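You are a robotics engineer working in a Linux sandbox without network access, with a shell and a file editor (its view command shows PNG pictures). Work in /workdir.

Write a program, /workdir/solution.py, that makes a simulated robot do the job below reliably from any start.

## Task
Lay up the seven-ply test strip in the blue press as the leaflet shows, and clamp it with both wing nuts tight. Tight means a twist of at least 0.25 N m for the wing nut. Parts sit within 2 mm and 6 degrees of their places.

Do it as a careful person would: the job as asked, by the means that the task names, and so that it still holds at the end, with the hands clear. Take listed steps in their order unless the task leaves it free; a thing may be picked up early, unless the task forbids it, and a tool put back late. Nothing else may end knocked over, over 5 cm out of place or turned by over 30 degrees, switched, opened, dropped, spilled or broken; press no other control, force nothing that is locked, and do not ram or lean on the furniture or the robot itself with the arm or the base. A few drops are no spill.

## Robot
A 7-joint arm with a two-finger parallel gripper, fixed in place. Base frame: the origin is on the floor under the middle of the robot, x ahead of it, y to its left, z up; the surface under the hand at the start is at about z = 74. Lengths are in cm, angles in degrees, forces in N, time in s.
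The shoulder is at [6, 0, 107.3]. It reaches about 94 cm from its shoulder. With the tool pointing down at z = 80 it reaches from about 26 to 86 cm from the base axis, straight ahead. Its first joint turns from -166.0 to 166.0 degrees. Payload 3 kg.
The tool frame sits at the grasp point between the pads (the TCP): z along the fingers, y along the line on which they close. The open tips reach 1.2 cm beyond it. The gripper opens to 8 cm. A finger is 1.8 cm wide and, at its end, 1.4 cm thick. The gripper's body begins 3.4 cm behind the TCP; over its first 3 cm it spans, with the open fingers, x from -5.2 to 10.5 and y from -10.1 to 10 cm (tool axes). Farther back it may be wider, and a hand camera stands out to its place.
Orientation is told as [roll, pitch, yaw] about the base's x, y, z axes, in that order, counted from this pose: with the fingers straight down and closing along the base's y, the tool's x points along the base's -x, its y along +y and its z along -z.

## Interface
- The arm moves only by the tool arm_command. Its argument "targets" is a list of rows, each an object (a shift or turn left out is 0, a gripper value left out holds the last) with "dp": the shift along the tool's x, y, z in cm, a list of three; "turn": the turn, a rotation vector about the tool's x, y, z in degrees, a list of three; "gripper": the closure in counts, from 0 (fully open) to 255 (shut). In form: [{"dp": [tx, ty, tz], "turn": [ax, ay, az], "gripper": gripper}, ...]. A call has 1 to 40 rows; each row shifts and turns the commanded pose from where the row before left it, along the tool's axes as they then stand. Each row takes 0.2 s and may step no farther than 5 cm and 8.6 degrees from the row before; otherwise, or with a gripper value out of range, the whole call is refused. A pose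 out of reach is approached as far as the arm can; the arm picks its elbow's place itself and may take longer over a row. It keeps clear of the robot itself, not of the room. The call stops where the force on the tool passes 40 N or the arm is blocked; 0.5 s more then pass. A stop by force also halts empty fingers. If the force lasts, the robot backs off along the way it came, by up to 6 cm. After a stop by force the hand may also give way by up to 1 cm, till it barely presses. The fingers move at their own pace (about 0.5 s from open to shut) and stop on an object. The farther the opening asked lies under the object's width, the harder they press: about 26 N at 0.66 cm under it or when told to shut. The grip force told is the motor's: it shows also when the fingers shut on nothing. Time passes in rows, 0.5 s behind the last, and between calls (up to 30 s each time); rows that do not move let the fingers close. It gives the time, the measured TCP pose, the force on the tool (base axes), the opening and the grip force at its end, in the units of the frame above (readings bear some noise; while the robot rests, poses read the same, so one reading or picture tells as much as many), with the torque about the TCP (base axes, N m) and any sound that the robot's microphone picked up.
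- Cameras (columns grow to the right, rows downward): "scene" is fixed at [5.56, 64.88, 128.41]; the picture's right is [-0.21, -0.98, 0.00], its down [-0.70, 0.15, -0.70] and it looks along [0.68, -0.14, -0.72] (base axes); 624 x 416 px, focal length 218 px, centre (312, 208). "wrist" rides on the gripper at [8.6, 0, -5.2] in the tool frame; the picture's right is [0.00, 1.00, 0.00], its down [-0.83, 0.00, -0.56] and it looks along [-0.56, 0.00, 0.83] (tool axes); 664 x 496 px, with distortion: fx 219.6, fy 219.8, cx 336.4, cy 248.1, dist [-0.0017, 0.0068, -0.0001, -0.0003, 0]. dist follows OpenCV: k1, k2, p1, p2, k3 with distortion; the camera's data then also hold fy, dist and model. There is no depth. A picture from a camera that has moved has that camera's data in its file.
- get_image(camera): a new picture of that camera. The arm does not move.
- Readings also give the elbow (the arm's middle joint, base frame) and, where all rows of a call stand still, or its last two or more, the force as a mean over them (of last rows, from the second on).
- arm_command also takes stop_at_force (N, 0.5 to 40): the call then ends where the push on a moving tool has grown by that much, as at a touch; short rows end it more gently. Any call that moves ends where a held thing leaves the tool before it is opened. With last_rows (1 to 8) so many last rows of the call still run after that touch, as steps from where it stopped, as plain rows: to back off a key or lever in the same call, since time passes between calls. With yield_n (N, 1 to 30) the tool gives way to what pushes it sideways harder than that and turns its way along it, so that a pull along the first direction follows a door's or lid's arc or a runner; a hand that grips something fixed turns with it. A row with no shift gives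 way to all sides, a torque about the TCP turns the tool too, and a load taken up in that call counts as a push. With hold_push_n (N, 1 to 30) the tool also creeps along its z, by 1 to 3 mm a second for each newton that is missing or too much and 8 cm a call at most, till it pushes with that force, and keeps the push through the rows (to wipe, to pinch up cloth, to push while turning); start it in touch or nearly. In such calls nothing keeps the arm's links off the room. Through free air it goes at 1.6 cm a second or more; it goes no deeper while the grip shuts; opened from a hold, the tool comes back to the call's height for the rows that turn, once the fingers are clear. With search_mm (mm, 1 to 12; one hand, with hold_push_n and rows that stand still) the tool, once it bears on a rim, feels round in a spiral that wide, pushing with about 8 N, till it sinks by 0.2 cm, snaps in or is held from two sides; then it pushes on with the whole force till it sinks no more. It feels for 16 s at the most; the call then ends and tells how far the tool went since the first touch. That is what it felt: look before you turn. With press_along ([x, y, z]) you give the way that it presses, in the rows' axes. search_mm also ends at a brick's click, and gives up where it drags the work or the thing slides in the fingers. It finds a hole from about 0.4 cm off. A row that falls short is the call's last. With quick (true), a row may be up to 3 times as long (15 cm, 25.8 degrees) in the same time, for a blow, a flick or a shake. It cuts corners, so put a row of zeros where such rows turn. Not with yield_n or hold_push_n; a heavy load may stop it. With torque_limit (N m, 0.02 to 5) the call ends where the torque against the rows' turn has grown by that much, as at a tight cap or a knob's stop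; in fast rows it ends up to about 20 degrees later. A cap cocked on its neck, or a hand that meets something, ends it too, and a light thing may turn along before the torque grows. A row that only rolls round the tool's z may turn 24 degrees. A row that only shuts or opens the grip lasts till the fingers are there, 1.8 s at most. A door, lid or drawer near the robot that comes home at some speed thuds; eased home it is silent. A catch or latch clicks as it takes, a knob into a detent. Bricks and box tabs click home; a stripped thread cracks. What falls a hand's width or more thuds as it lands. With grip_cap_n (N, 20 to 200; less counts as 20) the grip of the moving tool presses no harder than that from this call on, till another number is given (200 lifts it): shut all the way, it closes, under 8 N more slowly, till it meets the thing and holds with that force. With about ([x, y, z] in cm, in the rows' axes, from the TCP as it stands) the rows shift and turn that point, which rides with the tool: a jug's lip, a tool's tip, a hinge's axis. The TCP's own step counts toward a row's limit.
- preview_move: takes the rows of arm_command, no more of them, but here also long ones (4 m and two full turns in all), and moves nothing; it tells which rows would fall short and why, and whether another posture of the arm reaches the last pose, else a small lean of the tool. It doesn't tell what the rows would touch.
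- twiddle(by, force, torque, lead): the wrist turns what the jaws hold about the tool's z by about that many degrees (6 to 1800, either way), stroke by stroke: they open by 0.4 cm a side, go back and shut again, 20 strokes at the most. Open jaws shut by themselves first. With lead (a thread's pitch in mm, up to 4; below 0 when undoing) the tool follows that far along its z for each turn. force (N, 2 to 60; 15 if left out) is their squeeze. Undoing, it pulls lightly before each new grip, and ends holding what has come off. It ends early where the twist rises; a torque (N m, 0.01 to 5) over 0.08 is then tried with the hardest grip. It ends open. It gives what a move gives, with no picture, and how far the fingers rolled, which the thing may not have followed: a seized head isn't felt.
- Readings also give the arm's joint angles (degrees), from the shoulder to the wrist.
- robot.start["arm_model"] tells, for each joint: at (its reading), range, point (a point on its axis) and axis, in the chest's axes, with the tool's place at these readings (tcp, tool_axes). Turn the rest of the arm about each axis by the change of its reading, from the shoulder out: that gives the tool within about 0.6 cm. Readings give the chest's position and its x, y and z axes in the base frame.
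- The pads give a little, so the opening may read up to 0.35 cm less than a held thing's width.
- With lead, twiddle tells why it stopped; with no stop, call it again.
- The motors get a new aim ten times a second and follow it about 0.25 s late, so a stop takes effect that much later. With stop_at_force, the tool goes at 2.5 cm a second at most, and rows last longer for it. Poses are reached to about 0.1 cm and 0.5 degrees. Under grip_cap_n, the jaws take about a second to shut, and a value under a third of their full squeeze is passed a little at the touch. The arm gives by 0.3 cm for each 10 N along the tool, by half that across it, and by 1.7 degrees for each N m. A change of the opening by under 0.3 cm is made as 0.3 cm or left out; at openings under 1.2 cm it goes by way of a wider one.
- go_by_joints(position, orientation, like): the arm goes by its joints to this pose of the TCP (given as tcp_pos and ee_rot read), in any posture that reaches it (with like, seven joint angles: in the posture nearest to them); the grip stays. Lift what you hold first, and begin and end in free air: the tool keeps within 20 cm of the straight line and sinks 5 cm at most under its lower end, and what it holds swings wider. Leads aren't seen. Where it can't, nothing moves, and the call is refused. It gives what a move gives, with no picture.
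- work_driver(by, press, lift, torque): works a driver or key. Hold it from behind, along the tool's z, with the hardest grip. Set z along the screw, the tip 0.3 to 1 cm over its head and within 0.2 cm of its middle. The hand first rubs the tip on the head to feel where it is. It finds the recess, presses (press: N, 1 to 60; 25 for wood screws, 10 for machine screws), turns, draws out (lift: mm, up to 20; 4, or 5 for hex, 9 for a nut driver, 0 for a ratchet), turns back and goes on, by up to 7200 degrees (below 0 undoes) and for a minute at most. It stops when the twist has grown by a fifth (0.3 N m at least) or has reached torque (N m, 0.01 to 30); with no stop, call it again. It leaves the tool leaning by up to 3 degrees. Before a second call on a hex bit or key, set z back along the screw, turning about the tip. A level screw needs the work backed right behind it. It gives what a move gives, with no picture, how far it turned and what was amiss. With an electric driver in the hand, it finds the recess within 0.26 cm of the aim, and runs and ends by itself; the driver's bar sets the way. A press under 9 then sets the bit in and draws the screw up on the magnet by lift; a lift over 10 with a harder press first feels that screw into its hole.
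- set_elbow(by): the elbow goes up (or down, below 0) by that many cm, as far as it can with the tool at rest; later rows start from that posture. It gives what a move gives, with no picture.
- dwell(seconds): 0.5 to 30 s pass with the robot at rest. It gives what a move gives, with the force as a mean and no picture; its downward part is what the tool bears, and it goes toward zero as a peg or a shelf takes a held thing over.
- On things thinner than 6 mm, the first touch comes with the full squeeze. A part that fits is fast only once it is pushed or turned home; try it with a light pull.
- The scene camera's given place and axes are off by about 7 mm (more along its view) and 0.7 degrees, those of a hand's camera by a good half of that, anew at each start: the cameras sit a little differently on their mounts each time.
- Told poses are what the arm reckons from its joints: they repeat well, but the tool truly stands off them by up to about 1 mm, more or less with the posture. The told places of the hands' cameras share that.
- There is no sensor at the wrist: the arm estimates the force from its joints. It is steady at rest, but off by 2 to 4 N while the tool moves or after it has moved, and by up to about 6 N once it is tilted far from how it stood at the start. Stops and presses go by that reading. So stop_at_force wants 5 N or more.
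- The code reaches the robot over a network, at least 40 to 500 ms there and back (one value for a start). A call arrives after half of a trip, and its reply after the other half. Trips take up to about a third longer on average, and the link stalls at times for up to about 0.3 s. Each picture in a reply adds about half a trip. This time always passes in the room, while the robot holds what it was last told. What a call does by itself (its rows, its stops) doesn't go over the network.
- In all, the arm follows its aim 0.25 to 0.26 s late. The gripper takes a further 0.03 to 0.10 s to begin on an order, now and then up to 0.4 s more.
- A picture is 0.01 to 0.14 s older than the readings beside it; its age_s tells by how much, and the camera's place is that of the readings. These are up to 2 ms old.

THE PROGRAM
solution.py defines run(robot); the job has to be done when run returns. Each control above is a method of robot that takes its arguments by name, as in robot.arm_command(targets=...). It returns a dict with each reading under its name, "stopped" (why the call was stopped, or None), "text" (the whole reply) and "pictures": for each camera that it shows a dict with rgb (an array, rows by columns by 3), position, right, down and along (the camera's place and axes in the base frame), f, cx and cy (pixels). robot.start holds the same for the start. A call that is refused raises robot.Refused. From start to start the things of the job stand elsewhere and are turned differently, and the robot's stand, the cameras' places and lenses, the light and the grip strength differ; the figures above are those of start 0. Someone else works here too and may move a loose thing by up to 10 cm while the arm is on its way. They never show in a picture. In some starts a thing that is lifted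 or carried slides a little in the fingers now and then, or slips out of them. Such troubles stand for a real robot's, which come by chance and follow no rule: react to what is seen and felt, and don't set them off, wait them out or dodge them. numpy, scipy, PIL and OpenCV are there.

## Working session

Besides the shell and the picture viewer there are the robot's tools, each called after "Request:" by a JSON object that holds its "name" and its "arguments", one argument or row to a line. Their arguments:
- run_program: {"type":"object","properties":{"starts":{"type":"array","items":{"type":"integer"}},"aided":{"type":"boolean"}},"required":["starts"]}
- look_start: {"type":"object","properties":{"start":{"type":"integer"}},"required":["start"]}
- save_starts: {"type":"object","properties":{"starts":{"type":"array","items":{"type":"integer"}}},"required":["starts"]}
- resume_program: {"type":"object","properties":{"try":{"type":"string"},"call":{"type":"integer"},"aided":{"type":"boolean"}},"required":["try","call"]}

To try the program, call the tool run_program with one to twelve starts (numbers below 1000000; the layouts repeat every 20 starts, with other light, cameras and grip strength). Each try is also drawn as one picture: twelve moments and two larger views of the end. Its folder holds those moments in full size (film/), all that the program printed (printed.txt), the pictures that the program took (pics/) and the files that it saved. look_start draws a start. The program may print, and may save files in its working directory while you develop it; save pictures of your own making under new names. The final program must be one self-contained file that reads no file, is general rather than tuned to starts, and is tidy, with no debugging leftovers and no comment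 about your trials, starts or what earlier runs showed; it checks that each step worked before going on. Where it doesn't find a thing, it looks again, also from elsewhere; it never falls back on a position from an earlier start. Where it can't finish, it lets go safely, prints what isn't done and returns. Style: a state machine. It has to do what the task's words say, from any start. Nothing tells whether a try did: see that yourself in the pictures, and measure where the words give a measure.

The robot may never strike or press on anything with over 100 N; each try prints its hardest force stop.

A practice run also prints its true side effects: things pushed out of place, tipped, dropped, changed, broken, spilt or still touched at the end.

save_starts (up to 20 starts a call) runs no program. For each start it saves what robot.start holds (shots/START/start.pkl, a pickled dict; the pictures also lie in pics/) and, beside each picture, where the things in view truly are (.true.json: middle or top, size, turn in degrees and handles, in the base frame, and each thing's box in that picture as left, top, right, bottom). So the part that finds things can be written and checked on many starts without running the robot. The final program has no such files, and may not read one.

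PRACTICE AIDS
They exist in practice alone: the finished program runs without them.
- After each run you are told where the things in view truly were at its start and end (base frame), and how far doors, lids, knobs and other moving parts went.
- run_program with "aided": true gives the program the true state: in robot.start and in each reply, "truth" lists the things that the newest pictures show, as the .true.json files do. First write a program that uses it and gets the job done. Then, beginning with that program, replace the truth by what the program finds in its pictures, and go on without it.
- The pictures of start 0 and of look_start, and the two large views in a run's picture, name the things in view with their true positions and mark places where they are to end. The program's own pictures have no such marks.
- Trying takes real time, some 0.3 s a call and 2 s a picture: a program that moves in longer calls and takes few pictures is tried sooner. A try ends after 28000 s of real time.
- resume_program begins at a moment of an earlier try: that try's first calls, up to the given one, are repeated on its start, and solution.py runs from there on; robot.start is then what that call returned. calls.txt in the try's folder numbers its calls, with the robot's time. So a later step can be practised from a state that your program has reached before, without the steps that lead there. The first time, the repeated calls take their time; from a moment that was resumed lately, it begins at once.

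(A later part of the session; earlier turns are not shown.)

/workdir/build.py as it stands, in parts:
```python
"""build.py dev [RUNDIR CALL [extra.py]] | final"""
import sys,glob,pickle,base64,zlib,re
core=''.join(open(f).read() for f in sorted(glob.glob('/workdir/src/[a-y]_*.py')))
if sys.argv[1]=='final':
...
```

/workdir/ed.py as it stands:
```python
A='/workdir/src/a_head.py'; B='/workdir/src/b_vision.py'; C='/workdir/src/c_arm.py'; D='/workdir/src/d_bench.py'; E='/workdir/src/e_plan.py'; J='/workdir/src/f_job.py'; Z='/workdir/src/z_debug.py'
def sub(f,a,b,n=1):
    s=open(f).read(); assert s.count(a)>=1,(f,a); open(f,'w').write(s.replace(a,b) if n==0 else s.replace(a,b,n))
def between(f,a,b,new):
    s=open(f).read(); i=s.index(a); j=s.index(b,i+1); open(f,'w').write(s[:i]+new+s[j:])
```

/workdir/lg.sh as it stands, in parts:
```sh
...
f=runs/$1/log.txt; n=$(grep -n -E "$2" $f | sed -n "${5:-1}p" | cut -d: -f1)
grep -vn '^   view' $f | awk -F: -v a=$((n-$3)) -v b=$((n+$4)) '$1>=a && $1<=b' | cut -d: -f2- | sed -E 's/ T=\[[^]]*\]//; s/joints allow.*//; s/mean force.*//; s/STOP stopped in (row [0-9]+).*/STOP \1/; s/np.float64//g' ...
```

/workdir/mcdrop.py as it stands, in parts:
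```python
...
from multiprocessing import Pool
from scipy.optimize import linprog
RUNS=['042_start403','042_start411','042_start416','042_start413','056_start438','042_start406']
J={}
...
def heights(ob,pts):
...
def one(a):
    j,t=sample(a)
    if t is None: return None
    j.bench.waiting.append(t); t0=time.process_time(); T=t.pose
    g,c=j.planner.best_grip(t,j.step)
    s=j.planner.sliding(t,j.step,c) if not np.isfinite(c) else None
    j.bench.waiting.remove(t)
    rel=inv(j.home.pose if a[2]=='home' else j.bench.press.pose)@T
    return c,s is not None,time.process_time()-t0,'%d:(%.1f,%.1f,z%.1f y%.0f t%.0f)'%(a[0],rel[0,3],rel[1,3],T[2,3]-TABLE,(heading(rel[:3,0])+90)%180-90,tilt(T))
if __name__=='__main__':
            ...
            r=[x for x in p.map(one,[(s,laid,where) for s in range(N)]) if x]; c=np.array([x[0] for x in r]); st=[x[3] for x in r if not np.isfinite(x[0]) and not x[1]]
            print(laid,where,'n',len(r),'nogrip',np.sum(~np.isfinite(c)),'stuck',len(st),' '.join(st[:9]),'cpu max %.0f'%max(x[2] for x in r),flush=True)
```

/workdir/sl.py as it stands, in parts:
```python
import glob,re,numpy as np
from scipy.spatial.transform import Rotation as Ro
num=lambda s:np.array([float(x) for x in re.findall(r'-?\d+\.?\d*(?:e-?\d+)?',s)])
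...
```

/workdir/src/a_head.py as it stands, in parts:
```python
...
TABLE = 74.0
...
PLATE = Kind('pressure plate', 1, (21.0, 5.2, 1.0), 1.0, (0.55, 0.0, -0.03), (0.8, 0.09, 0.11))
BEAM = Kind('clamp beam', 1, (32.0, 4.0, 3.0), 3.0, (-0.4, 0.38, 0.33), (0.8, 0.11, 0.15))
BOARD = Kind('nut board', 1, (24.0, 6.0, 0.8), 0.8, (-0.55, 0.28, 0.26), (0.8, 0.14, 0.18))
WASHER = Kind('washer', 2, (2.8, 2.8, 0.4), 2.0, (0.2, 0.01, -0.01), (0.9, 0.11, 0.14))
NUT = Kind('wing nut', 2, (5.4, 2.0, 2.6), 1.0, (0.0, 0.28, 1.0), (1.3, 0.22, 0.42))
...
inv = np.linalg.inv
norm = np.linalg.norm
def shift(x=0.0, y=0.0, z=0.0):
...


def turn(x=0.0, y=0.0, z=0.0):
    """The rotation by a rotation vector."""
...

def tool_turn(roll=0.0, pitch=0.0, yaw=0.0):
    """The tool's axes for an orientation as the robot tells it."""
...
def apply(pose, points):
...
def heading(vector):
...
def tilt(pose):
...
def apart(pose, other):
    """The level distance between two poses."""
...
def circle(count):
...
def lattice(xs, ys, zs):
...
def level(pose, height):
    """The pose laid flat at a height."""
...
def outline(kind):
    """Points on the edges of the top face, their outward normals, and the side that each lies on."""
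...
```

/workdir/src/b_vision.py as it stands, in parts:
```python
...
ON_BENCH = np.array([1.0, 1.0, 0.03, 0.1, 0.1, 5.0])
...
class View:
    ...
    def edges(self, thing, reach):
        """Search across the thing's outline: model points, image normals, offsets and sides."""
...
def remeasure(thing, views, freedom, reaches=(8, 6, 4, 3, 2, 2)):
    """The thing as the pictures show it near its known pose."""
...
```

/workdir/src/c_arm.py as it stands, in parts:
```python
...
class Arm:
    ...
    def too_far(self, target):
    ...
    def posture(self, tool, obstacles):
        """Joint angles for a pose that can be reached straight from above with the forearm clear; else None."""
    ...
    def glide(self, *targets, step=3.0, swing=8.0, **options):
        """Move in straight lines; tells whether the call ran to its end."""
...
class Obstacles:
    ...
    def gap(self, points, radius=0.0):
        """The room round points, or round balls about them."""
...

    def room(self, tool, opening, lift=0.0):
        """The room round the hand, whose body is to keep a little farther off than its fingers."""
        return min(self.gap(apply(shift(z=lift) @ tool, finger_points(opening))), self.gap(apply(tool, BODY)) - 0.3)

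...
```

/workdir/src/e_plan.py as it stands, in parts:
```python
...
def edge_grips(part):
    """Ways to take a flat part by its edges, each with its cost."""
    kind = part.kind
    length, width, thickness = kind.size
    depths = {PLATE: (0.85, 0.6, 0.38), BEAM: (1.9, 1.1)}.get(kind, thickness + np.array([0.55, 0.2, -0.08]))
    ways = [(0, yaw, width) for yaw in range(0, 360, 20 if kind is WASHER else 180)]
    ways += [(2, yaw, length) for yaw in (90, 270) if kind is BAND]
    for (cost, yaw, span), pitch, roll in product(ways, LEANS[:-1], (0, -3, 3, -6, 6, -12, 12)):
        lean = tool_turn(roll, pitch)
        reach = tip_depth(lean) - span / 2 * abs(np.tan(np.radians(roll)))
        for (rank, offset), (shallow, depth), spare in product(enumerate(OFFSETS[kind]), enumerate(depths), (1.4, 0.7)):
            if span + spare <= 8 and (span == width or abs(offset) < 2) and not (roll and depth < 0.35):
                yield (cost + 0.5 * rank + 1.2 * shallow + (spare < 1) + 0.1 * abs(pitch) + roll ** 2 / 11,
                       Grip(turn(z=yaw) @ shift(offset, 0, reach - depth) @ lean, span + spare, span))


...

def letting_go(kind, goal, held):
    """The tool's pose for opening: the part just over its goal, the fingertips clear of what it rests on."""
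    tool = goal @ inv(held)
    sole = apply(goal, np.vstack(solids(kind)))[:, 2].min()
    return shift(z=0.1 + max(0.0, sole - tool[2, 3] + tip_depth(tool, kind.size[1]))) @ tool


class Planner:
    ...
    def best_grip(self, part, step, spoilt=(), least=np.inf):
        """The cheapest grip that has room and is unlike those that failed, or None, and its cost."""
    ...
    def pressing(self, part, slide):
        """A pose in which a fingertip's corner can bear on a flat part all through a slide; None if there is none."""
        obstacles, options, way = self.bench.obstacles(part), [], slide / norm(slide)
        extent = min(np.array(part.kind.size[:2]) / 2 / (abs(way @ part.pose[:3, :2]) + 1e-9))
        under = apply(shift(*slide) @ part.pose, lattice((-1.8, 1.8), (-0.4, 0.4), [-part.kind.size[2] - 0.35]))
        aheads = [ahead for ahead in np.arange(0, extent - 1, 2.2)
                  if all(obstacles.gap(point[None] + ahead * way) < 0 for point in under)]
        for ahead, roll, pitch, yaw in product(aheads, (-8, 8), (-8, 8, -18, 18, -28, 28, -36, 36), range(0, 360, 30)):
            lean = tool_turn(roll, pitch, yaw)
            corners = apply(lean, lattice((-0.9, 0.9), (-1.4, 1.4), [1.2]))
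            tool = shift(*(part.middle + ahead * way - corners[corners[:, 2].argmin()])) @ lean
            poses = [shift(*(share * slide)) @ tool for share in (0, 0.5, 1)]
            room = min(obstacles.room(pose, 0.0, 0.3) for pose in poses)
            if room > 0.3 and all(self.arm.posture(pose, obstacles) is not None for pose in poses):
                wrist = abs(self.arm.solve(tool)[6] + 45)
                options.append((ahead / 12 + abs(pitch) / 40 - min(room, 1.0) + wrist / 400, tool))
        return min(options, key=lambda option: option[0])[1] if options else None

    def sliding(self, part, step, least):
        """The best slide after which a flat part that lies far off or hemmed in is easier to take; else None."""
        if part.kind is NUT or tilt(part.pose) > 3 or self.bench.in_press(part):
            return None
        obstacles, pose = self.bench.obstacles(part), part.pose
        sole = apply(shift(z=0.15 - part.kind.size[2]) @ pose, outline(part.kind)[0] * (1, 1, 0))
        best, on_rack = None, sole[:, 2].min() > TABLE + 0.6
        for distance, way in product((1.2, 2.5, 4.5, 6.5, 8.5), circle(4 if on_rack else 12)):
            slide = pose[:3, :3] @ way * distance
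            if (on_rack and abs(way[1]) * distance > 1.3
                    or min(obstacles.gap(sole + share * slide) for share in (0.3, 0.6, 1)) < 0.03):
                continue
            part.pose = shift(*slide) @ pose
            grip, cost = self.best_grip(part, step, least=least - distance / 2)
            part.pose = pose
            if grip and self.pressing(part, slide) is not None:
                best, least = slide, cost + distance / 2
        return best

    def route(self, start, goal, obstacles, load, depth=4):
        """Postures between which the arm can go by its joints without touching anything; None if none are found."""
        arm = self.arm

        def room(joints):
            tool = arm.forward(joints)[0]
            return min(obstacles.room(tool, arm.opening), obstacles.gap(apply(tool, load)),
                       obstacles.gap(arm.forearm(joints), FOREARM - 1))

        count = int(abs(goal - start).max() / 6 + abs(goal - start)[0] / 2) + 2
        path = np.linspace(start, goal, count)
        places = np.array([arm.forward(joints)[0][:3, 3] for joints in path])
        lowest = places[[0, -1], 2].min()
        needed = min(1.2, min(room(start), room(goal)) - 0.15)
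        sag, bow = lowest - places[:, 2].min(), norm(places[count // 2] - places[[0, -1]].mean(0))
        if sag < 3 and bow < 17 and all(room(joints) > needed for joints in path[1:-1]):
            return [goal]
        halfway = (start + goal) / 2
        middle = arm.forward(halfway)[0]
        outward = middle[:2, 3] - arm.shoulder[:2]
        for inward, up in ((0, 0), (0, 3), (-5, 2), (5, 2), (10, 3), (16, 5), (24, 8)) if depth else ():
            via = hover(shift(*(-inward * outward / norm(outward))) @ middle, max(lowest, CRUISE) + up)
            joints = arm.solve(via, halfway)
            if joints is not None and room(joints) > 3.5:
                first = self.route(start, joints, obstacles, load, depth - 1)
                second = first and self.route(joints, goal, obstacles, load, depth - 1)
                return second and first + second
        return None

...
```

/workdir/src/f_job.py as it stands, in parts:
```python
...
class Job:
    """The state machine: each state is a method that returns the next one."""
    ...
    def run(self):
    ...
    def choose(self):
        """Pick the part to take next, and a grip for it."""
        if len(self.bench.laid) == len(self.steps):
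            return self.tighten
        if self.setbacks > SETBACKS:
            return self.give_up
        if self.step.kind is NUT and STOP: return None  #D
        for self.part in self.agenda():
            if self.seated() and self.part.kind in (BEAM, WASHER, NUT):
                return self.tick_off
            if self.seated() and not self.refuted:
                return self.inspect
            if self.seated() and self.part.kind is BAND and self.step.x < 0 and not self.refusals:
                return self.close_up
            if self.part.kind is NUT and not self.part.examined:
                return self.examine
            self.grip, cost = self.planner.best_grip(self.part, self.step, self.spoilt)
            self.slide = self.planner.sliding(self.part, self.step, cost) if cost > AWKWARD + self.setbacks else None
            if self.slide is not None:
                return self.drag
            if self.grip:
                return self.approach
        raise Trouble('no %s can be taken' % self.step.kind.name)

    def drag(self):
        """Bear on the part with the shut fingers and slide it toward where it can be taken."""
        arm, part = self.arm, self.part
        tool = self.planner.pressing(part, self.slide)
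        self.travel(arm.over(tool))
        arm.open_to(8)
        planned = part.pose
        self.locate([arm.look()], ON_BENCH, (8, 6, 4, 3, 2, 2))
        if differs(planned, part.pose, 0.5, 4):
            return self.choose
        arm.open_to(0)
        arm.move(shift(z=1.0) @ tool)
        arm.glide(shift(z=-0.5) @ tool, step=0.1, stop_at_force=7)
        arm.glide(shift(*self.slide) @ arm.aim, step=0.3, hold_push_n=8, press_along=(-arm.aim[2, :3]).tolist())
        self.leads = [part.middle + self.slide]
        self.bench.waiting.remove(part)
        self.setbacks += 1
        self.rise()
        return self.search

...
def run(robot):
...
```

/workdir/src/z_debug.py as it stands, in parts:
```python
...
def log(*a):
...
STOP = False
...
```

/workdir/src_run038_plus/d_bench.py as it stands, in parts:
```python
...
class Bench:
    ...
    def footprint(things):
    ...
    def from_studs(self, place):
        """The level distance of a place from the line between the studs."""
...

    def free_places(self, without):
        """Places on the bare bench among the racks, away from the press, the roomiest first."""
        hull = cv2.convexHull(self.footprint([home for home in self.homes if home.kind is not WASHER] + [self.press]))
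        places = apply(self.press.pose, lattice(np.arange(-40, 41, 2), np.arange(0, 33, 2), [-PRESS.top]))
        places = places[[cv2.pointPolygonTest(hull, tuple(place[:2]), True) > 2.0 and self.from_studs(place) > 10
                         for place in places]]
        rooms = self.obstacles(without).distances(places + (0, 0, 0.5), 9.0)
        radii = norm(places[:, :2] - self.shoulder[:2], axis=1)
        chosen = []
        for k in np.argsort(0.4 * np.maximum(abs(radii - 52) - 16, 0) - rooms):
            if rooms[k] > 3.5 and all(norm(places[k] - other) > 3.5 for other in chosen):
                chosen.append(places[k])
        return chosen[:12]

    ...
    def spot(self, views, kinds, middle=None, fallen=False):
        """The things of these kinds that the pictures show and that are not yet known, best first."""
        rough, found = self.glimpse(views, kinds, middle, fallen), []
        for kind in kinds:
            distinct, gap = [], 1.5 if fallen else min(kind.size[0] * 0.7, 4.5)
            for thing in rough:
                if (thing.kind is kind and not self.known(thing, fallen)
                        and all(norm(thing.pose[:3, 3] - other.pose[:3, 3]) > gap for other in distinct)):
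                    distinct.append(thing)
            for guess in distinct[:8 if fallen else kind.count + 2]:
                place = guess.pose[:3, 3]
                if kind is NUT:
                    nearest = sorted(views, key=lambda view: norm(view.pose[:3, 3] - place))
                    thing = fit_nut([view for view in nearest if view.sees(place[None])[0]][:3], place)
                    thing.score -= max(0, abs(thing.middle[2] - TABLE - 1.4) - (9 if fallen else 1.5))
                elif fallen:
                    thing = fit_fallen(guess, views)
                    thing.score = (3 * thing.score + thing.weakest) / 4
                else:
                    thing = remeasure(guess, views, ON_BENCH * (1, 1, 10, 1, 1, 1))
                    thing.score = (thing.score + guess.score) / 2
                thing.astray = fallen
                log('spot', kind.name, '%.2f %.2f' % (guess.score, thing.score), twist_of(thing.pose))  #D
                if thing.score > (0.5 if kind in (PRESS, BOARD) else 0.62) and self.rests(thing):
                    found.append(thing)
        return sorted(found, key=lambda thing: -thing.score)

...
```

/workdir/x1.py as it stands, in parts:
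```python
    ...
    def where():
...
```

```bash
cd /workdir && cp -r src src_061 && cat > p1.py <<'EOF'
from ed import *
sub(A,"from scipy.spatial.transform","from scipy.optimize import linprog\nfrom scipy.spatial.transform")
sub(C,'''    def room(self, tool, opening, lift=0.0):''','''    def heights(self, points):
        """The height of the highest thing that lies straight under each point."""
        local, up = self.frames[:, :3, :3] @ points.T + self.frames[:, :3, 3:], self.frames[:, :3, 2:3] + 1e-9
        entries, exits = np.sort([(local + side * self.halves[..., None]) / up for side in (1, -1)], 0)
        depths = entries.max(1)
        return np.where((0 < depths) & (depths < exits.min(1)), points[:, 2] - depths, TABLE).max(0, initial=TABLE)

    def bedded(self, kind, pose):
        """The pose in which a flat part comes to rest from this one: its middle as low as its supports allow."""
        length, width, thickness = kind.size
        sole = apply(pose, lattice(np.linspace(-0.5, 0.5, 36), np.linspace(-0.5, 0.5, 21), [-1]) * kind.size)
        middle, supports = sole.mean(0), self.heights(sole + (0, 0, 0.4))
        plane = np.c_[(sole - middle)[:, :2], np.ones(len(sole))]
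        along_x, along_y, height = linprog((0, 0, 1), -plane, -supports, bounds=(None, None)).x
        lean = turn(*np.degrees(np.arctan((along_y, -along_x))))
        return shift(*middle[:2], height) @ lean @ turn(z=heading(pose[:3, 0])) @ shift(z=thickness)

    def room(self, tool, opening, lift=0.0):''')
sub(C,"        length, width, thickness = kind.size\n        sole","        sole")
sub(C,"@ shift(z=thickness)","@ shift(z=kind.size[2])")
sub(D,'''    def free_places(self, without):
        """Places on the bare bench among the racks, away from the press, the roomiest first."""
        hull = cv2.convexHull(self.footprint([home for home in self.homes if home.kind is not WASHER] + [self.press]))
''','''    def inland(self, place):
        """How far a place lies inside the area that the press and the racks span, and so from the bench's edges."""
        hull = cv2.convexHull(self.footprint([home for home in self.homes if home.kind is not WASHER] + [self.press]))
        return cv2.pointPolygonTest(hull, tuple(place[:2]), True)

    def free_places(self, without):
        """Places on the bare bench among the racks, away from the press, the roomiest first."""
''')
sub(D,'''        places = places[[cv2.pointPolygonTest(hull, tuple(place[:2]), True) > 2.0 and self.from_studs(place) > 10
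                         for place in places]]
''','''        places = places[[self.from_studs(place) > 10 and self.inland(place) > 2.0 for place in places]]
''')
sub(D,'''                    thing = remeasure(guess, views, ON_BENCH * (1, 1, 10, 1, 1, 1))
''','''                    thing = remeasure(guess, views, ON_BENCH * (1, 1, 0.1 if kind is BOARD else 10, 1, 1, 1))
''')
sub(E,"                  if all(obstacles.gap(point[None] + ahead * way) < 0 for point in under)]","                  if not ahead or all(obstacles.gap(point[None] + ahead * way) < 0 for point in under)]")
sub(E,"corners[corners[:, 2].argmin()])) @ lean","corners[(corners @ part.pose[:3, 2]).argmin()])) @ lean")
between(E,"    def sliding(self","    def route(self",'''    def course(self, part, way):
        """Level poses that a flat part takes on as it is slid this way, until it meets something or nears an edge."""
        bench, kind, obstacles = self.bench, part.kind, self.bench.obstacles(part)
        pose, rim = obstacles.bedded(kind, part.pose), outline(kind)[0] * (1, 1, 0) + (0, 0, 0.2 - kind.size[2])
        room, inland = min(obstacles.gap(apply(pose, rim)) - 0.03, 0.02), min(bench.inland(part.middle), 0) - 1
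        for count in range(1, 29):
            pose = shift(*(0.3 * way)) @ pose
            if obstacles.gap(apply(pose, rim)) < room or bench.inland(pose[:3, 3]) < inland:
                return
            pose = obstacles.bedded(kind, pose)
            if count in (4, 8, 11, 15, 22, 28) and tilt(pose) < 3:
                yield pose

    def sliding(self, part, step, least):
        """The best slide after which a flat part that lies far off, tipped or hemmed in is easier to take, or None."""
        start, best = part.pose, None
        ways = () if part.kind is NUT else apply(turn(z=heading(start[:3, 0])), circle(12))
        ends = [end for way in ways for end in self.course(part, way)]
        for end in sorted(ends, key=lambda end: apart(start, end)):
            slide, part.pose = (end - start)[:3, 3], end
            grip, cost = self.best_grip(part, step, least=least - norm(slide) / 2)
            part.pose = start
            if grip and self.pressing(part, slide) is not None:
                best, least = slide, cost + norm(slide) / 2
        return best

''')
EOF
python p1.py && sed -i "s/return c,s is not None,time.process_time()-t0,'%d:(%.1f,%.1f,z%.1f y%.0f t%.0f)'%(a\[0\],rel\[0,3\],rel\[1,3\],T\[2,3\]-TABLE,(heading(rel\[:3,0\])+90)%180-90,tilt(T))/F=j.home.pose if a[2]=='home' else j.bench.press.pose\n    return c,s is not None,time.process_time()-t0,'%d:(%.1f,%.1f,z%.1f y%.0f t%.0f)%s'%(a[0],rel[0,3],rel[1,3],T[2,3]-TABLE,(heading(rel[:3,0])+90)%180-90,tilt(T),'' if s is None else (s@F[:3,:3]).round(1))/; s/' '.join(st\[:9\]),/' '.join(st[:9]),'| slid',' '.join([x[3] for x in r if x[1]][:6]),/" mcdrop.py && (OMP_NUM_THREADS=1 OPENBLAS_NUM_THREADS=1 timeout 560 python mcdrop.py 36 "[(0,'home'),(4,'home'),(12,'home'),(13,'home'),(6,'way'),(13,'way')]"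 > mc.out 2>mc.err; cat mc.out; tail -2 mc.err)
```

```text
0 home n 36 nogrip 6 stuck 0  | slid 1:(0.8,-1.9,z2.0 y2 t18)[-1.3  2.1  0. ] 5:(-2.2,2.8,z1.5 y-1 t26)[ 1.2 -2.2  0.5] 15:(-0.5,3.8,z1.3 y2 t23)[-1.5 -3.   0.7] 26:(-7.4,2.9,z1.5 y7 t29)[ 1.5 -2.1  0.5] 28:(0.1,2.8,z1.5 y-1 t26)[-1.2 -2.2  0.5] 32:(2.0,-1.7,z2.0 y-0 t21)[ 0.   1.3 -0. ] cpu max 78
4 home n 36 nogrip 4 stuck 0  | slid 13:(-0.5,-1.7,z2.1 y3 t18)[-0.1  1.3 -0.1] 20:(0.7,-1.7,z2.1 y-1 t21)[ 0.   1.3 -0.1] 26:(-1.3,2.7,z1.8 y1 t16)[ 1.2 -2.1  0.2] 34:(0.9,3.1,z1.7 y2 t13)[-1.1 -2.2  0.3] cpu max 82
12 home n 36 nogrip 8 stuck 0  | slid 1:(0.4,2.9,z1.8 y4 t12)[ 1.4 -2.   0.2] 6:(-0.6,2.1,z1.9 y0 t18)[ 0.  -1.3  0.1] 16:(-2.6,2.1,z1.9 y-3 t17)[-0.1 -1.3  0.1] 20:(-2.0,-2.2,z1.9 y-3 t16)[1.8 2.9 0.1] 22:(1.7,-3.1,z1.7 y-2 t13)[0.1 2.5 0.3] 23:(-1.1,2.3,z1.9 y-1 t18)[ 1.2 -2.2  0.1] cpu max 49
13 home n 36 nogrip 4 stuck 0  | slid 0:(3.3,-1.8,z1.0 y4 t0)[1.1 2.2 0. ] 12:(-1.9,-2.0,z1.0 y2 t0)[1.1 2.1 0. ] 27:(-4.3,-4.4,z1.4 y9 t2)[ 0.8  2.2 -0.4] 31:(-0.0,-1.9,z1.0 y3 t0)[1.1 2.1 0. ] cpu max 38
6 way n 36 nogrip 1 stuck 0  | slid 22:(5.9,1.0,z4.4 y20 t20)[-2.6  2.2  0.9] cpu max 8
```

```bash
cd /workdir && cat > p1.py <<'EOF'
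from ed import *
between(E,"    def pressing(self","    def course(self",'''    def pressing(self, part, slide):
        """A pose in which a fingertip's corner can bear on a flat part all through a slide; None if there is none."""
        obstacles, options, way = self.bench.obstacles(part), [], slide / norm(slide)
        extent = min(np.array(part.kind.size[:2]) / 2 / (abs(way @ part.pose[:3, :2]) + 1e-9))
        under = apply(shift(*slide) @ part.pose, lattice((-1.8, 1.8), (-0.4, 0.4), [-part.kind.size[2] - 0.35]))
        aheads = [ahead for ahead in np.arange(0, extent - 1, 2.2)
                  if not ahead or all(obstacles.gap(point[None] + ahead * way) < 0 for point in under)]
        for ahead, roll, pitch, yaw in product(aheads, (-8, 8), (-8, 8, -18, 18, -28, 28, -36, 36), range(0, 360, 30)):
            lean = tool_turn(roll, pitch, yaw)
            corners = apply(lean, lattice((-0.9, 0.9), (-1.4, 1.4), [1.2]))
            tool = shift(*(part.middle + ahead * way - corners[(corners @ part.pose[:3, 2]).argmin()])) @ lean
            poses = [shift(*(share * slide)) @ tool for share in (0, 0.5, 1)]
            room = 0 if self.arm.too_far(tool) else min(obstacles.room(pose, 0.0, 0.3) for pose in poses)
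            if room > 0.3:
                options.append((ahead / 12 + abs(pitch) / 40 - min(room, 1.0), poses))
        for _, poses in sorted(options, key=lambda option: option[0]):
            if all(self.arm.posture(pose, obstacles) is not None for pose in poses):
                return poses[0]
        return None

''')
EOF
python p1.py; cat > ex_sl.py <<'EOF'
def extra(job):
    job.steps = job.steps[:len(job.bench.laid) + 1]
    Job.tighten = Job.finish
    job.resume = job.choose
    job.run()
EOF
python build.py dev 062_start451 63 ex_sl.py
```

```text
/workdir/runs/062_start451 (63, 'approach', 0)
```

Request:
{"name": "resume_program", "arguments": {
  "try": "062_start451",
  "call": 63
}}

```text
start 451: the program ran to its end; ended at 637 s after 204 calls; force stops 0; side effects: none; picture: runs/063_start451/film.png
truly, at the start (base frame, cm): face veneer middle [58.5, -1.0, 75.9], turned -46.0 degrees; crossband middle [1.8, 54.3, 76.0], turned -49.0 degrees; crossband middle [8.1, 47.6, 76.0], turned -47.0 degrees; crossband middle [14.4, 40.9, 76.0], turned -48.0 degrees; core veneer middle [64.2, 4.8, 75.9], turned -44.0 degrees; crossband middle [7.9, 60.0, 76.0], turned -45.0 degrees; crossband middle [14.2, 53.3, 76.0], turned -46.0 degrees; crossband middle [20.4, 46.5, 76.0], turned -47.0 degrees; core veneer middle [75.9, 16.4, 75.9], turned -45.0 degrees; crossband middle [14.0, 65.7, 76.0], turned -49.0 degrees; crossband middle [20.2, 58.9, 76.0], turned -49.0 degrees; crossband middle [26.5, 52.2, 76.0], turned -45.0 degrees; face veneer middle [69.9, 10.8, 75.9], turned -45.0 degrees; pressure plate middle [40.2, 16.2, 74.5], turned -52.0 degrees; clamp beam middle [38.2, 29.2, 75.5], turned -46.0 degrees; thick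 washer middle [15.2, 77.3, 75.8], turned -37.0 degrees
truly, at the end (base frame, cm): face veneer middle [62.3, -5.8, 75.7], turned -43.0 degrees; crossband middle [1.8, 54.3, 76.0], turned -49.0 degrees; crossband middle [8.1, 47.6, 76.0], turned -47.0 degrees; crossband middle [14.4, 40.9, 76.0], turned -48.0 degrees; core veneer middle [63.1, 1.1, 75.9], turned -42.0 degrees; crossband middle [7.9, 60.0, 76.0], turned -45.0 degrees; crossband middle [14.2, 53.3, 76.0], turned -46.0 degrees; crossband middle [20.4, 46.5, 76.0], turned -47.0 degrees; core veneer middle [74.4, 13.2, 75.9], turned -43.0 degrees; crossband middle [14.0, 65.7, 76.0], turned -49.0 degrees; crossband middle [20.2, 58.9, 76.0], turned -49.0 degrees; crossband middle [26.5, 52.2, 76.0], turned -45.0 degrees; face veneer middle [67.2, 9.6, 75.9], turned -43.0 degrees; pressure plate middle [40.2, 16.2, 74.5], turned -52.0 degrees; clamp beam middle [38.2, 29.2, 75.5], turned -46.0 degrees; thick washer middle [15.2, 77.3, 75.8], turned -37.0 degrees
Setback: something is in the way of the fingers.
Setback: something is in the way of the fingers.
Setback: something is in the way of the fingers.
Setback: something is in the way of the fingers.
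Setback: something is in the way of the fingers.
Setback: something is in the way of the fingers.
Setback: something is in the way of the fingers.
Setback: something is in the way of the fingers.
Setback: something is in the way of the fingers.
Not done: face veneer of ply 1, tightening the nuts.
laid 0 t 636.5 ['something is in the way of the fingers', 'something is in the way of the fingers', 'something is in the way of the fingers', 'something is in the way of the fingers', 'something is in the way of the fingers', 'something is in the way of the fingers', 'something is in the way of the fingers', 'something is in the way of the fingers', 'something is in the way of the fingers']
```

```bash
cd /workdir && grep -v -E '^   view|pic$|  grip |  spot .* 0\.[0-7][0-9] \[' runs/063_start451/log.txt | sed -E 's/ T=\[[^]]*\]//; s/joints allow.*//; s/mean force.*//; s/STOP stopped in (row [0-9]+).*/STOP \1/' | awk '!/ go_ /' | cut -c1-140 | awk '!(/spot/ && seen[substr($0,24,16)]++)' | head -70; grep -i -E 'board' runs/063_start451/printed.txt | head -3
```

```text
== choose [0 laid] after call 63 t=0 cpu=1
== drag [0 laid] after call 63 t=0 cpu=23
   #65 arm t=170 p=[60.92, 0.95, 87.62] r=[-8.0, -7.8, 30.2] F=[-0.5, -0.6, 1.6] w=8.00 g=0  
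  locate [ 59.64   1.7   75.79   6.52  15.53 134.63] 1.0 [(15, 1.0), (0, 0), (15, 1.0), (40, 1.0), (0, 0)]
   #67 arm t=172 p=[60.94, 1.07, 87.62] r=[-8.1, -7.8, 30.2] F=[-0.6, -0.4, 0.9] w=0.00 g=22  
   #68 arm t=173 p=[60.97, 1.05, 78.21] r=[-8.1, -7.8, 30.2] F=[-1.4, -0.6, 0.9] w=0.00 g=21  
   #69 arm t=177 p=[60.98, 1.09, 77.25] r=[-8.0, -7.8, 30.2] F=[-0.2, -0.4, 2.4] w=0.00 g=21 STOP row 15
   #70 arm t=179 p=[59.4, -0.52, 77.32] r=[-8.1, -8.1, 30.3] F=[2.9, 4.4, 8.2] w=0.00 g=21  
   #71 arm t=181 p=[59.21, -0.7, 87.17] r=[-8.1, -8.1, 30.3] F=[0.4, 0.7, -2.0] w=0.00 g=21  
== search [0 laid] after call 71 t=181 cpu=24
   #72 arm t=182 p=[59.21, -0.69, 87.14] r=[-8.1, -8.1, 29.8] F=[0.5, 0.5, -1.6] w=8.00 g=0  
  spot face veneer 0.96 0.95 [ 58.36   0.3   75.82   8.43  20.14 133.39]
  spot face veneer 0.93 0.99 [ 68.83   9.6   76.07  -0.53  -1.26 134.78]
  spot core veneer 0.99 0.99 [ 63.12   3.67  76.1    0.28   0.83 135.67]
  spot core veneer 0.54 1.00 [ 74.82  15.17  76.08  -0.61  -1.57 134.72]
  spot core veneer 0.39 1.00 [ 74.83  15.17  76.08  -0.59  -1.52 134.72]
== choose [0 laid] after call 78 t=192 cpu=32
== drag [0 laid] after call 78 t=192 cpu=60
   #80 arm t=225 p=[67.99, 9.89, 87.58] r=[-7.9, -7.9, -0.1] F=[-1.4, -2.0, -0.4] w=8.00 g=0  
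  locate [ 68.76   9.54  76.08  -0.55  -1.26 134.69] 0.9666666666666667 [(15, 1.0), (15, 1.0), (15, 0.87), (40, 1.0), (0, 0)]
   #82 arm t=227 p=[67.99, 9.9, 87.58] r=[-7.9, -8.0, -0.1] F=[-1.4, -2.0, -0.4] w=0.00 g=22  
   #83 arm t=228 p=[67.98, 9.94, 78.89] r=[-7.8, -8.0, -0.1] F=[0.1, 0.0, 1.5] w=0.00 g=21  
   #84 arm t=232 p=[67.97, 9.89, 77.54] r=[-7.8, -8.0, -0.1] F=[-2.2, -1.2, 4.1] w=0.00 g=22  
   #85 arm t=234 p=[66.47, 11.54, 77.45] r=[-7.8, -8.2, -0.1] F=[2.1, -3.4, 7.9] w=0.00 g=21  
   #86 arm t=236 p=[66.3, 11.7, 87.21] r=[-7.7, -8.1, -0.1] F=[-0.5, -1.0, -0.3] w=0.00 g=21  
== search [0 laid] after call 86 t=236 cpu=61
   #87 arm t=237 p=[66.33, 11.67, 87.22] r=[-8.1, -8.0, -0.1] F=[-0.1, -0.4, -0.9] w=8.00 g=0  
  spot face veneer 1.00 0.99 [ 67.55  11.02  76.04  -1.27  -2.08 134.63]
  spot face veneer 0.84 0.87 [ 58.33   0.29  75.87   9.    21.05 133.24]
  spot core veneer 0.99 0.92 [ 63.07   3.64  76.05  -0.36   0.05 135.81]
== choose [0 laid] after call 93 t=245 cpu=69
== drag [0 laid] after call 93 t=245 cpu=95
   #95 arm t=278 p=[59.52, -0.43, 87.57] r=[-8.0, -8.2, 29.9] F=[1.4, 0.7, 0.7] w=8.00 g=0  
  locate [ 58.38   0.25  75.83   9.08  21.02 133.59] 0.9777777777777779 [(15, 1.0), (0, 0), (15, 0.93), (40, 1.0), (0, 0)]
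   #97 arm t=280 p=[59.52, -0.43, 87.56] r=[-8.0, -8.2, 29.9] F=[1.4, 0.7, 0.6] w=0.00 g=21  
   #98 arm t=282 p=[59.54, -0.45, 78.32] r=[-8.0, -8.2, 29.9] F=[-0.5, -0.2, 1.0] w=0.00 g=21  
   #99 arm t=285 p=[59.52, -0.4, 77.3] r=[-7.9, -8.2, 29.9] F=[-0.1, -0.2, 2.6] w=0.00 g=21 STOP row 16
   #100 arm t=288 p=[58.99, -2.61, 77.4] r=[-7.9, -8.4, 29.9] F=[0.8, 5.3, 8.6] w=0.00 g=22  
   #101 arm t=290 p=[58.92, -2.77, 87.17] r=[-8.0, -7.9, 30.0] F=[0.4, -0.9, -0.8] w=0.00 g=20  
== search [0 laid] after call 101 t=290 cpu=95
   #102 arm t=291 p=[58.94, -2.79, 87.21] r=[-8.0, -7.9, 30.0] F=[0.8, -0.9, -0.8] w=8.00 g=0  
  spot face veneer 0.99 1.00 [ 67.13   9.52  76.06  -0.43  -0.32 135.37]
  spot face veneer 0.96 0.99 [ 57.87  -1.79  75.87   8.39  20.54 134.08]
  spot core veneer 0.99 1.00 [ 62.72   2.03  76.07  -0.56  -1.04 136.39]
  spot core veneer 0.56 1.00 [ 74.33  13.79  76.08  -0.07   0.19 135.44]
== choose [0 laid] after call 108 t=299 cpu=104
== drag [0 laid] after call 108 t=299 cpu=126
   #110 arm t=334 p=[67.84, 8.26, 87.59] r=[-8.1, -7.8, 0.3] F=[-1.7, -1.4, 0.0] w=8.00 g=0  
  locate [ 67.1    9.47  76.06  -0.43  -0.33 135.38] 1.0 [(15, 1.0), (10, 1.0), (15, 1.0), (40, 1.0), (0, 0)]
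   #112 arm t=336 p=[67.84, 8.26, 87.59] r=[-8.1, -7.8, 0.3] F=[-1.7, -1.4, 0.0] w=0.00 g=22  
   #113 arm t=337 p=[67.85, 8.33, 78.62] r=[-8.1, -7.8, 0.2] F=[-0.2, -2.0, 1.1] w=0.00 g=21  
   #114 arm t=341 p=[67.83, 8.33, 77.58] r=[-8.1, -7.7, 0.3] F=[-1.3, -1.8, 2.7] w=0.00 g=21 STOP row 15
   #115 arm t=342 p=[67.65, 9.27, 77.49] r=[-8.0, -8.0, 0.1] F=[0.8, -4.6, 5.7] w=0.00 g=21  
   #116 arm t=344 p=[67.49, 9.42, 87.24] r=[-8.0, -7.9, 0.2] F=[0.3, -1.3, -0.3] w=0.00 g=21  
== search [0 laid] after call 116 t=344 cpu=127
   #117 arm t=346 p=[67.51, 9.41, 87.25] r=[-8.1, -7.9, 0.2] F=[0.2, -1.2, 0.0] w=8.00 g=0  
  spot face veneer 0.86 0.95 [ 57.91  -1.76  75.89   9.4   23.1  133.76]
  spot face veneer 0.77 0.96 [ 57.91  -1.75  75.89   9.39  23.13 133.76]
  spot face veneer 0.73 1.00 [ 67.03  10.41  76.03  -0.34  -0.06 135.41]
== choose [0 laid] after call 123 t=354 cpu=131
== drag [0 laid] after call 123 t=354 cpu=155
   #125 arm t=386 p=[59.1, -2.5, 87.62] r=[-7.9, -8.1, 29.9] F=[0.3, 0.5, 0.7] w=8.00 g=0  
  locate [ 57.93  -1.74  75.85   9.42  23.11 133.82] 1.0 [(15, 1.0), (0, 0), (15, 1.0), (40, 1.0), (0, 0)]
   #127 arm t=387 p=[59.1, -2.5, 87.62] r=[-7.9, -8.1, 29.9] F=[0.3, 0.4, 0.7] w=0.00 g=20  
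   #128 arm t=389 p=[59.2, -2.46, 78.39] r=[-7.9, -8.1, 29.9] F=[-0.7, -0.6, 0.7] w=0.00 g=20  
   #129 arm t=392 p=[59.19, -2.48, 77.36] r=[-7.8, -8.1, 29.9] F=[0.0, 1.3, 1.9] w=0.00 g=20 STOP row 15
   #130 arm t=398 p=[63.74, -6.99, 77.28] r=[-7.7, -8.1, 29.9] F=[-2.5, 4.7, 7.8] w=0.00 g=20  
   #131 arm t=399 p=[63.7, -7.1, 87.37] r=[-7.8, -8.1, 29.9] F=[0.1, 0.2, -1.4] w=0.00 g=20  
== search [0 laid] after call 131 t=399 cpu=156
   #132 arm t=401 p=[63.73, -7.1, 87.39] r=[-7.9, -8.1, 29.9] F=[0.1, 0.2, -1.4] w=8.00 g=0  
```

View /workdir/runs/063_start451/film.png

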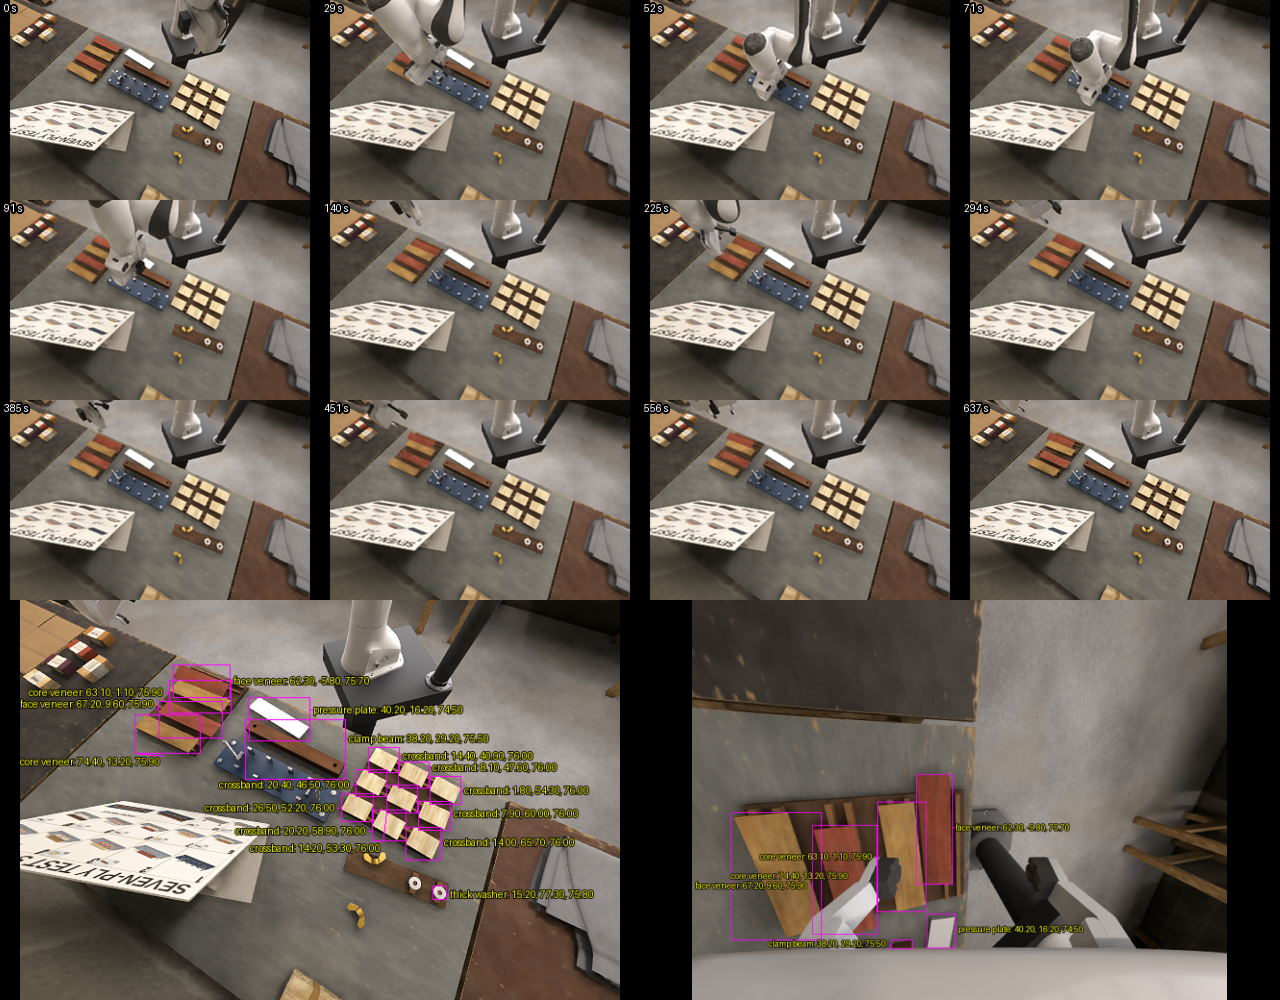

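```bash
cd /workdir && cat > p1.py <<'EOF'
from ed import *
between(E,"    def pressing(self","    def route(self",'''    def pressing(self, part, end):
        """The poses between which the shut fingers can slide a flat part to this end; None if there are none."""
        obstacles, slide, options = self.bench.obstacles(part), (end - part.pose)[:3, 3], []
        if climbs(part.pose, slide):  # that would drag the rack along, so the part is first pressed level
            place = level(part.pose, end[2, 3] + 1.2) @ turn(z=-heading(part.pose[:3, 0]) + heading(-part.pose[:3, 2]))
            tools, slide[2] = [(0, place @ shift(1.2) @ tool_turn(yaw=yaw)) for yaw in (90, 270)], 0
        else:
            tools = corner_presses(part, slide, obstacles)
        for cost, tool in tools:
            poses = [shift(*(share * slide)) @ tool for share in (0, 0.5, 1)]
            room = 0 if self.arm.too_far(tool) else min(obstacles.room(pose, 0.0, 0.3) for pose in poses)
            if room > 0.3:
                options.append((cost - min(room, 1.0), poses))
        for _, poses in sorted(options, key=lambda option: option[0]):
            if all(self.arm.posture(pose, obstacles) is not None for pose in poses):
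                return poses[::2]
        return None

    def course(self, part, way):
        """Poses that a flat part takes on as it is slid this way, until it meets something or nears an edge."""
        bench, kind, obstacles = self.bench, part.kind, self.bench.obstacles(part)
        pose, rim = obstacles.bedded(kind, part.pose), outline(kind)[0] * (1, 1, 0) + (0, 0, 0.2 - kind.size[2])
        room, inland = min(obstacles.gap(apply(pose, rim)) - 0.03, 0.02), min(bench.inland(part.middle), 0) - 1
        for count in range(1, 29):
            pose = shift(*(0.3 * way)) @ pose
            if obstacles.gap(apply(pose, rim)) < room or bench.inland(pose[:3, 3]) < inland:
                return
            pose = obstacles.bedded(kind, pose)
            if count in (4, 8, 11, 15, 22, 28) and (tilt(pose) < 3 or not climbs(part.pose, way)):
                yield pose

    def sliding(self, part, step, least):
        """The best slide after which a flat part that lies far off, tipped or hemmed in is easier to take, or None."""
        start, best = part.pose, None
        ways = () if part.kind is NUT else apply(turn(z=heading(start[:3, 0])), circle(12))
        ends = [(apart(start, end) / 2 + tilt(end) / 3, end) for way in ways for end in self.course(part, way)]
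        for effort, end in sorted(ends, key=lambda option: option[0]):
            part.pose = end
            grip, cost = self.best_grip(part, step, least=least - effort)
            part.pose = start
            slide = grip and self.pressing(part, end)
            if slide:
                best, least = slide, cost + effort
        return best

''')
sub(E,'''def letting_go(kind''','''def corner_presses(part, slide, obstacles):
    """Ways to bear on a flat part with a fingertip's corner: at its middle, or ahead where it stays supported."""
    way = slide / norm(slide)
    extent = min(np.array(part.kind.size[:2]) / 2 / (abs(way @ part.pose[:3, :2]) + 1e-9))
    under = apply(shift(*slide) @ part.pose, lattice((-1.8, 1.8), (-0.4, 0.4), [-part.kind.size[2] - 0.35]))
    aheads = [ahead for ahead in np.arange(0, extent - 1, 2.2)
              if not ahead or all(obstacles.gap(point[None] + ahead * way) < 0 for point in under)]
    for ahead, roll, pitch, yaw in product(aheads, (-8, 8), (-8, 8, -18, 18, -28, 28, -36, 36), range(0, 360, 30)):
        lean = tool_turn(roll, pitch, yaw)
        corners = apply(lean, lattice((-0.9, 0.9), (-1.4, 1.4), [1.2]))
        corner = corners[(corners @ part.pose[:3, 2]).argmin()]
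        yield ahead / 12 + abs(pitch) / 40, shift(*(part.middle + ahead * way - corner)) @ lean


def climbs(pose, way):
    """Whether a level way leads up the slope of a part in this pose."""
    return way[:2] @ pose[:2, 2] < -0.06 * norm(way[:2])


def letting_go(kind''')
sub(E,"            place = level(part.pose, end[2, 3] + 1.2) @ turn(z=-heading(part.pose[:3, 0]) + heading(-part.pose[:3, 2]))\n","            place = shift(*part.middle[:2], end[2, 3] + 1.2) @ turn(z=heading(-part.pose[:3, 2]))\n")
sub(J,"            if self.slide is not None:\n","            if self.slide:\n")
sub(J,'''        arm, part = self.arm, self.part
        tool = self.planner.pressing(part, self.slide)
''','''        arm, part, (tool, end) = self.arm, self.part, self.slide
''')
sub(J,'''        arm.glide(shift(*self.slide) @ arm.aim, step=0.3, hold_push_n=8, press_along=(-arm.aim[2, :3]).tolist())
        self.leads = [part.middle + self.slide]
''','''        arm.glide(end @ inv(tool) @ arm.aim, step=0.3, hold_push_n=8 if part.kind in (PLATE, BEAM) else 5,
                  press_along=(-arm.aim[2, :3]).tolist())
        self.leads = [apply(end @ inv(tool), part.middle)]
''')
EOF
python p1.py; cat > ex_sl.py <<'EOF'
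def extra(job):
    global SETBACKS
    SETBACKS = job.setbacks + 4
    job.steps = job.steps[:len(job.bench.laid) + 1]
    Job.tighten = Job.finish
    job.resume = job.choose
    job.run()
EOF
cat > lg2.sh <<'EOF'
#!/bin/bash
grep -v -E '^   view|pic$|  grip |  spot .* 0\.[0-7][0-9] \[' runs/$1/log.txt | sed -E 's/ T=\[[^]]*\]//; s/joints allow.*//; s/mean force.*//; s/STOP stopped in (row [0-9]+).*/STOP \1/' | awk '!/ go_ /' | cut -c1-140 | awk '!(/spot/ && seen[substr($0,1,18) substr($0,28,14)]++)' | sed -n "${2:-1},${3:-45}p"
EOF
chmod +x lg2.sh; python build.py dev 062_start451 63 ex_sl.py
```

```text
/workdir/runs/062_start451 (63, 'approach', 0)
```

Request:
{"name": "resume_program", "arguments": {
  "try": "062_start451",
  "call": 63
}}

```text
start 451: the program ran to its end; ended at 308 s after 67 calls; force stops 0; side effects: none; picture: runs/064_start451/film.png
truly, at the start (base frame, cm): face veneer middle [58.5, -1.0, 75.9], turned -46.0 degrees; crossband middle [1.8, 54.3, 76.0], turned -49.0 degrees; crossband middle [8.1, 47.6, 76.0], turned -47.0 degrees; crossband middle [14.4, 40.9, 76.0], turned -48.0 degrees; core veneer middle [64.2, 4.8, 75.9], turned -44.0 degrees; crossband middle [7.9, 60.0, 76.0], turned -45.0 degrees; crossband middle [14.2, 53.3, 76.0], turned -46.0 degrees; crossband middle [20.4, 46.5, 76.0], turned -47.0 degrees; core veneer middle [75.9, 16.4, 75.9], turned -45.0 degrees; crossband middle [14.0, 65.7, 76.0], turned -49.0 degrees; crossband middle [20.2, 58.9, 76.0], turned -49.0 degrees; crossband middle [26.5, 52.2, 76.0], turned -45.0 degrees; face veneer middle [69.9, 10.8, 75.9], turned -45.0 degrees; pressure plate middle [40.2, 16.2, 74.5], turned -52.0 degrees; clamp beam middle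 [38.2, 29.2, 75.5], turned -46.0 degrees; thick washer middle [15.2, 77.3, 75.8], turned -37.0 degrees
truly, at the end (base frame, cm): face veneer middle [45.6, 37.1, 75.9], turned -45.0 degrees; crossband middle [1.8, 54.3, 76.0], turned -49.0 degrees; crossband middle [8.1, 47.6, 76.0], turned -47.0 degrees; crossband middle [14.4, 40.9, 76.0], turned -48.0 degrees; crossband middle [7.9, 60.0, 76.0], turned -45.0 degrees; crossband middle [14.2, 53.3, 76.0], turned -46.0 degrees; crossband middle [20.4, 46.5, 76.0], turned -47.0 degrees; core veneer middle [75.6, 16.1, 75.9], turned -45.0 degrees; crossband middle [14.0, 65.7, 76.0], turned -49.0 degrees; crossband middle [20.2, 58.9, 76.0], turned -49.0 degrees; crossband middle [26.5, 52.2, 76.0], turned -45.0 degrees; face veneer middle [69.5, 10.5, 75.9], turned -45.0 degrees; pressure plate middle [40.2, 16.2, 74.5], turned -52.0 degrees; clamp beam middle [38.2, 29.2, 75.5], turned -46.0 degrees; thick washer middle [15.2, 77.3, 75.8], turned -37.0 degrees; thick washer middle [19.9, 73.8, 75.8], turned -37.0 degrees
Setback: something is in the way of the fingers.
laid 1 t 308.0 ['something is in the way of the fingers']
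```

```bash
cd /workdir && ./lg2.sh 064_start451 1 32
```

```text
== choose [0 laid] after call 63 t=0 cpu=1
== drag [0 laid] after call 63 t=0 cpu=27
   #65 arm t=175 p=[58.9, 0.93, 87.59] r=[-0.2, 0.0, -45.2] F=[-0.8, -0.6, 0.1] w=8.00 g=0  
  locate [ 59.67   1.77  75.79   6.51  15.51 134.64] 1.0 [(15, 1.0), (40, 1.0), (15, 1.0), (40, 1.0), (0, 0)]
   #67 arm t=176 p=[58.9, 0.93, 87.59] r=[-0.2, 0.0, -45.2] F=[-0.8, -0.6, 0.2] w=0.00 g=21  
   #68 arm t=177 p=[58.91, 0.95, 78.21] r=[-0.2, 0.1, -45.2] F=[-0.8, 0.6, -0.6] w=0.00 g=21  
   #69 arm t=181 p=[58.9, 0.92, 77.32] r=[-0.2, 0.0, -45.2] F=[-1.3, 0.6, 2.3] w=0.00 g=21 STOP row 13
   #70 arm t=183 p=[57.21, -0.81, 77.32] r=[0.0, 0.0, -45.2] F=[1.5, 2.2, 6.2] w=0.00 g=21  
   #71 arm t=185 p=[57.07, -0.84, 87.44] r=[-0.2, 0.0, -45.1] F=[-0.3, -0.4, -1.1] w=0.00 g=21  
== search [0 laid] after call 71 t=185 cpu=27
   #72 arm t=186 p=[57.09, -0.83, 87.45] r=[-0.2, 0.0, -45.2] F=[-0.2, -0.4, -0.9] w=8.00 g=0  
  spot face veneer 0.89 0.98 [ 58.87   0.74  75.99  10.95  26.56 132.67]
  spot face veneer 0.88 0.97 [ 58.87   0.74  75.99  10.95  26.56 132.67]
  spot face veneer 0.78 1.00 [ 69.66  10.59  76.09  -0.33  -1.21 134.97]
== choose [0 laid] after call 78 t=194 cpu=31
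== drag [0 laid] after call 78 t=194 cpu=56
   #80 arm t=228 p=[58.06, -0.12, 87.6] r=[0.0, 0.1, -45.0] F=[0.0, -0.6, 1.1] w=8.00 g=0  
  locate [ 58.83   0.75  76.01  10.93  26.57 132.65] 0.9833333333333334 [(15, 1.0), (9, 1.0), (15, 0.93), (40, 1.0), (0, 0)]
   #82 arm t=229 p=[58.06, -0.12, 87.6] r=[0.0, 0.1, -44.9] F=[0.0, -0.6, 1.1] w=0.00 g=21  
   #83 arm t=230 p=[58.07, -0.08, 78.22] r=[0.0, 0.1, -44.9] F=[-0.9, -0.5, 0.8] w=0.00 g=21  
   #84 arm t=233 p=[58.04, -0.08, 77.32] r=[0.0, 0.0, -44.9] F=[-0.8, -0.5, 1.2] w=0.00 g=21 STOP row 11
   #85 arm t=235 p=[56.85, -0.5, 77.31] r=[0.1, 0.0, -45.0] F=[1.9, 2.3, 4.5] w=0.00 g=21  
   #86 arm t=236 p=[56.75, -0.48, 87.38] r=[0.0, 0.1, -44.9] F=[-0.5, -1.3, -0.3] w=0.00 g=21  
== search [0 laid] after call 86 t=236 cpu=56
   #87 arm t=238 p=[56.76, -0.47, 87.38] r=[0.0, 0.1, -44.9] F=[-0.4, -1.3, 0.1] w=8.00 g=0  
  spot face veneer 1.00 0.92 [ 58.27   0.62  76.06  -0.66  -0.87 134.52]
  spot face veneer 0.89 0.97 [ 69.57  10.52  76.07  -0.47  -1.18 134.82]
  spot face veneer 0.68 0.92 [ 58.26   0.62  76.06  -0.67  -0.9  134.51]
== choose [0 laid] after call 93 t=245 cpu=61
== approach [0 laid] after call 93 t=245 cpu=61
   #95 arm t=255 p=[57.19, 1.66, 87.62] r=[-2.1, -0.3, -45.5] F=[-0.4, -1.5, 0.0] w=5.90 g=0  
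  locate [ 58.23   0.66  76.11  -0.55  -0.91 134.63] 0.975 [(15, 1.0), (40, 0.9), (15, 1.0), (40, 1.0), (0, 0)]
```

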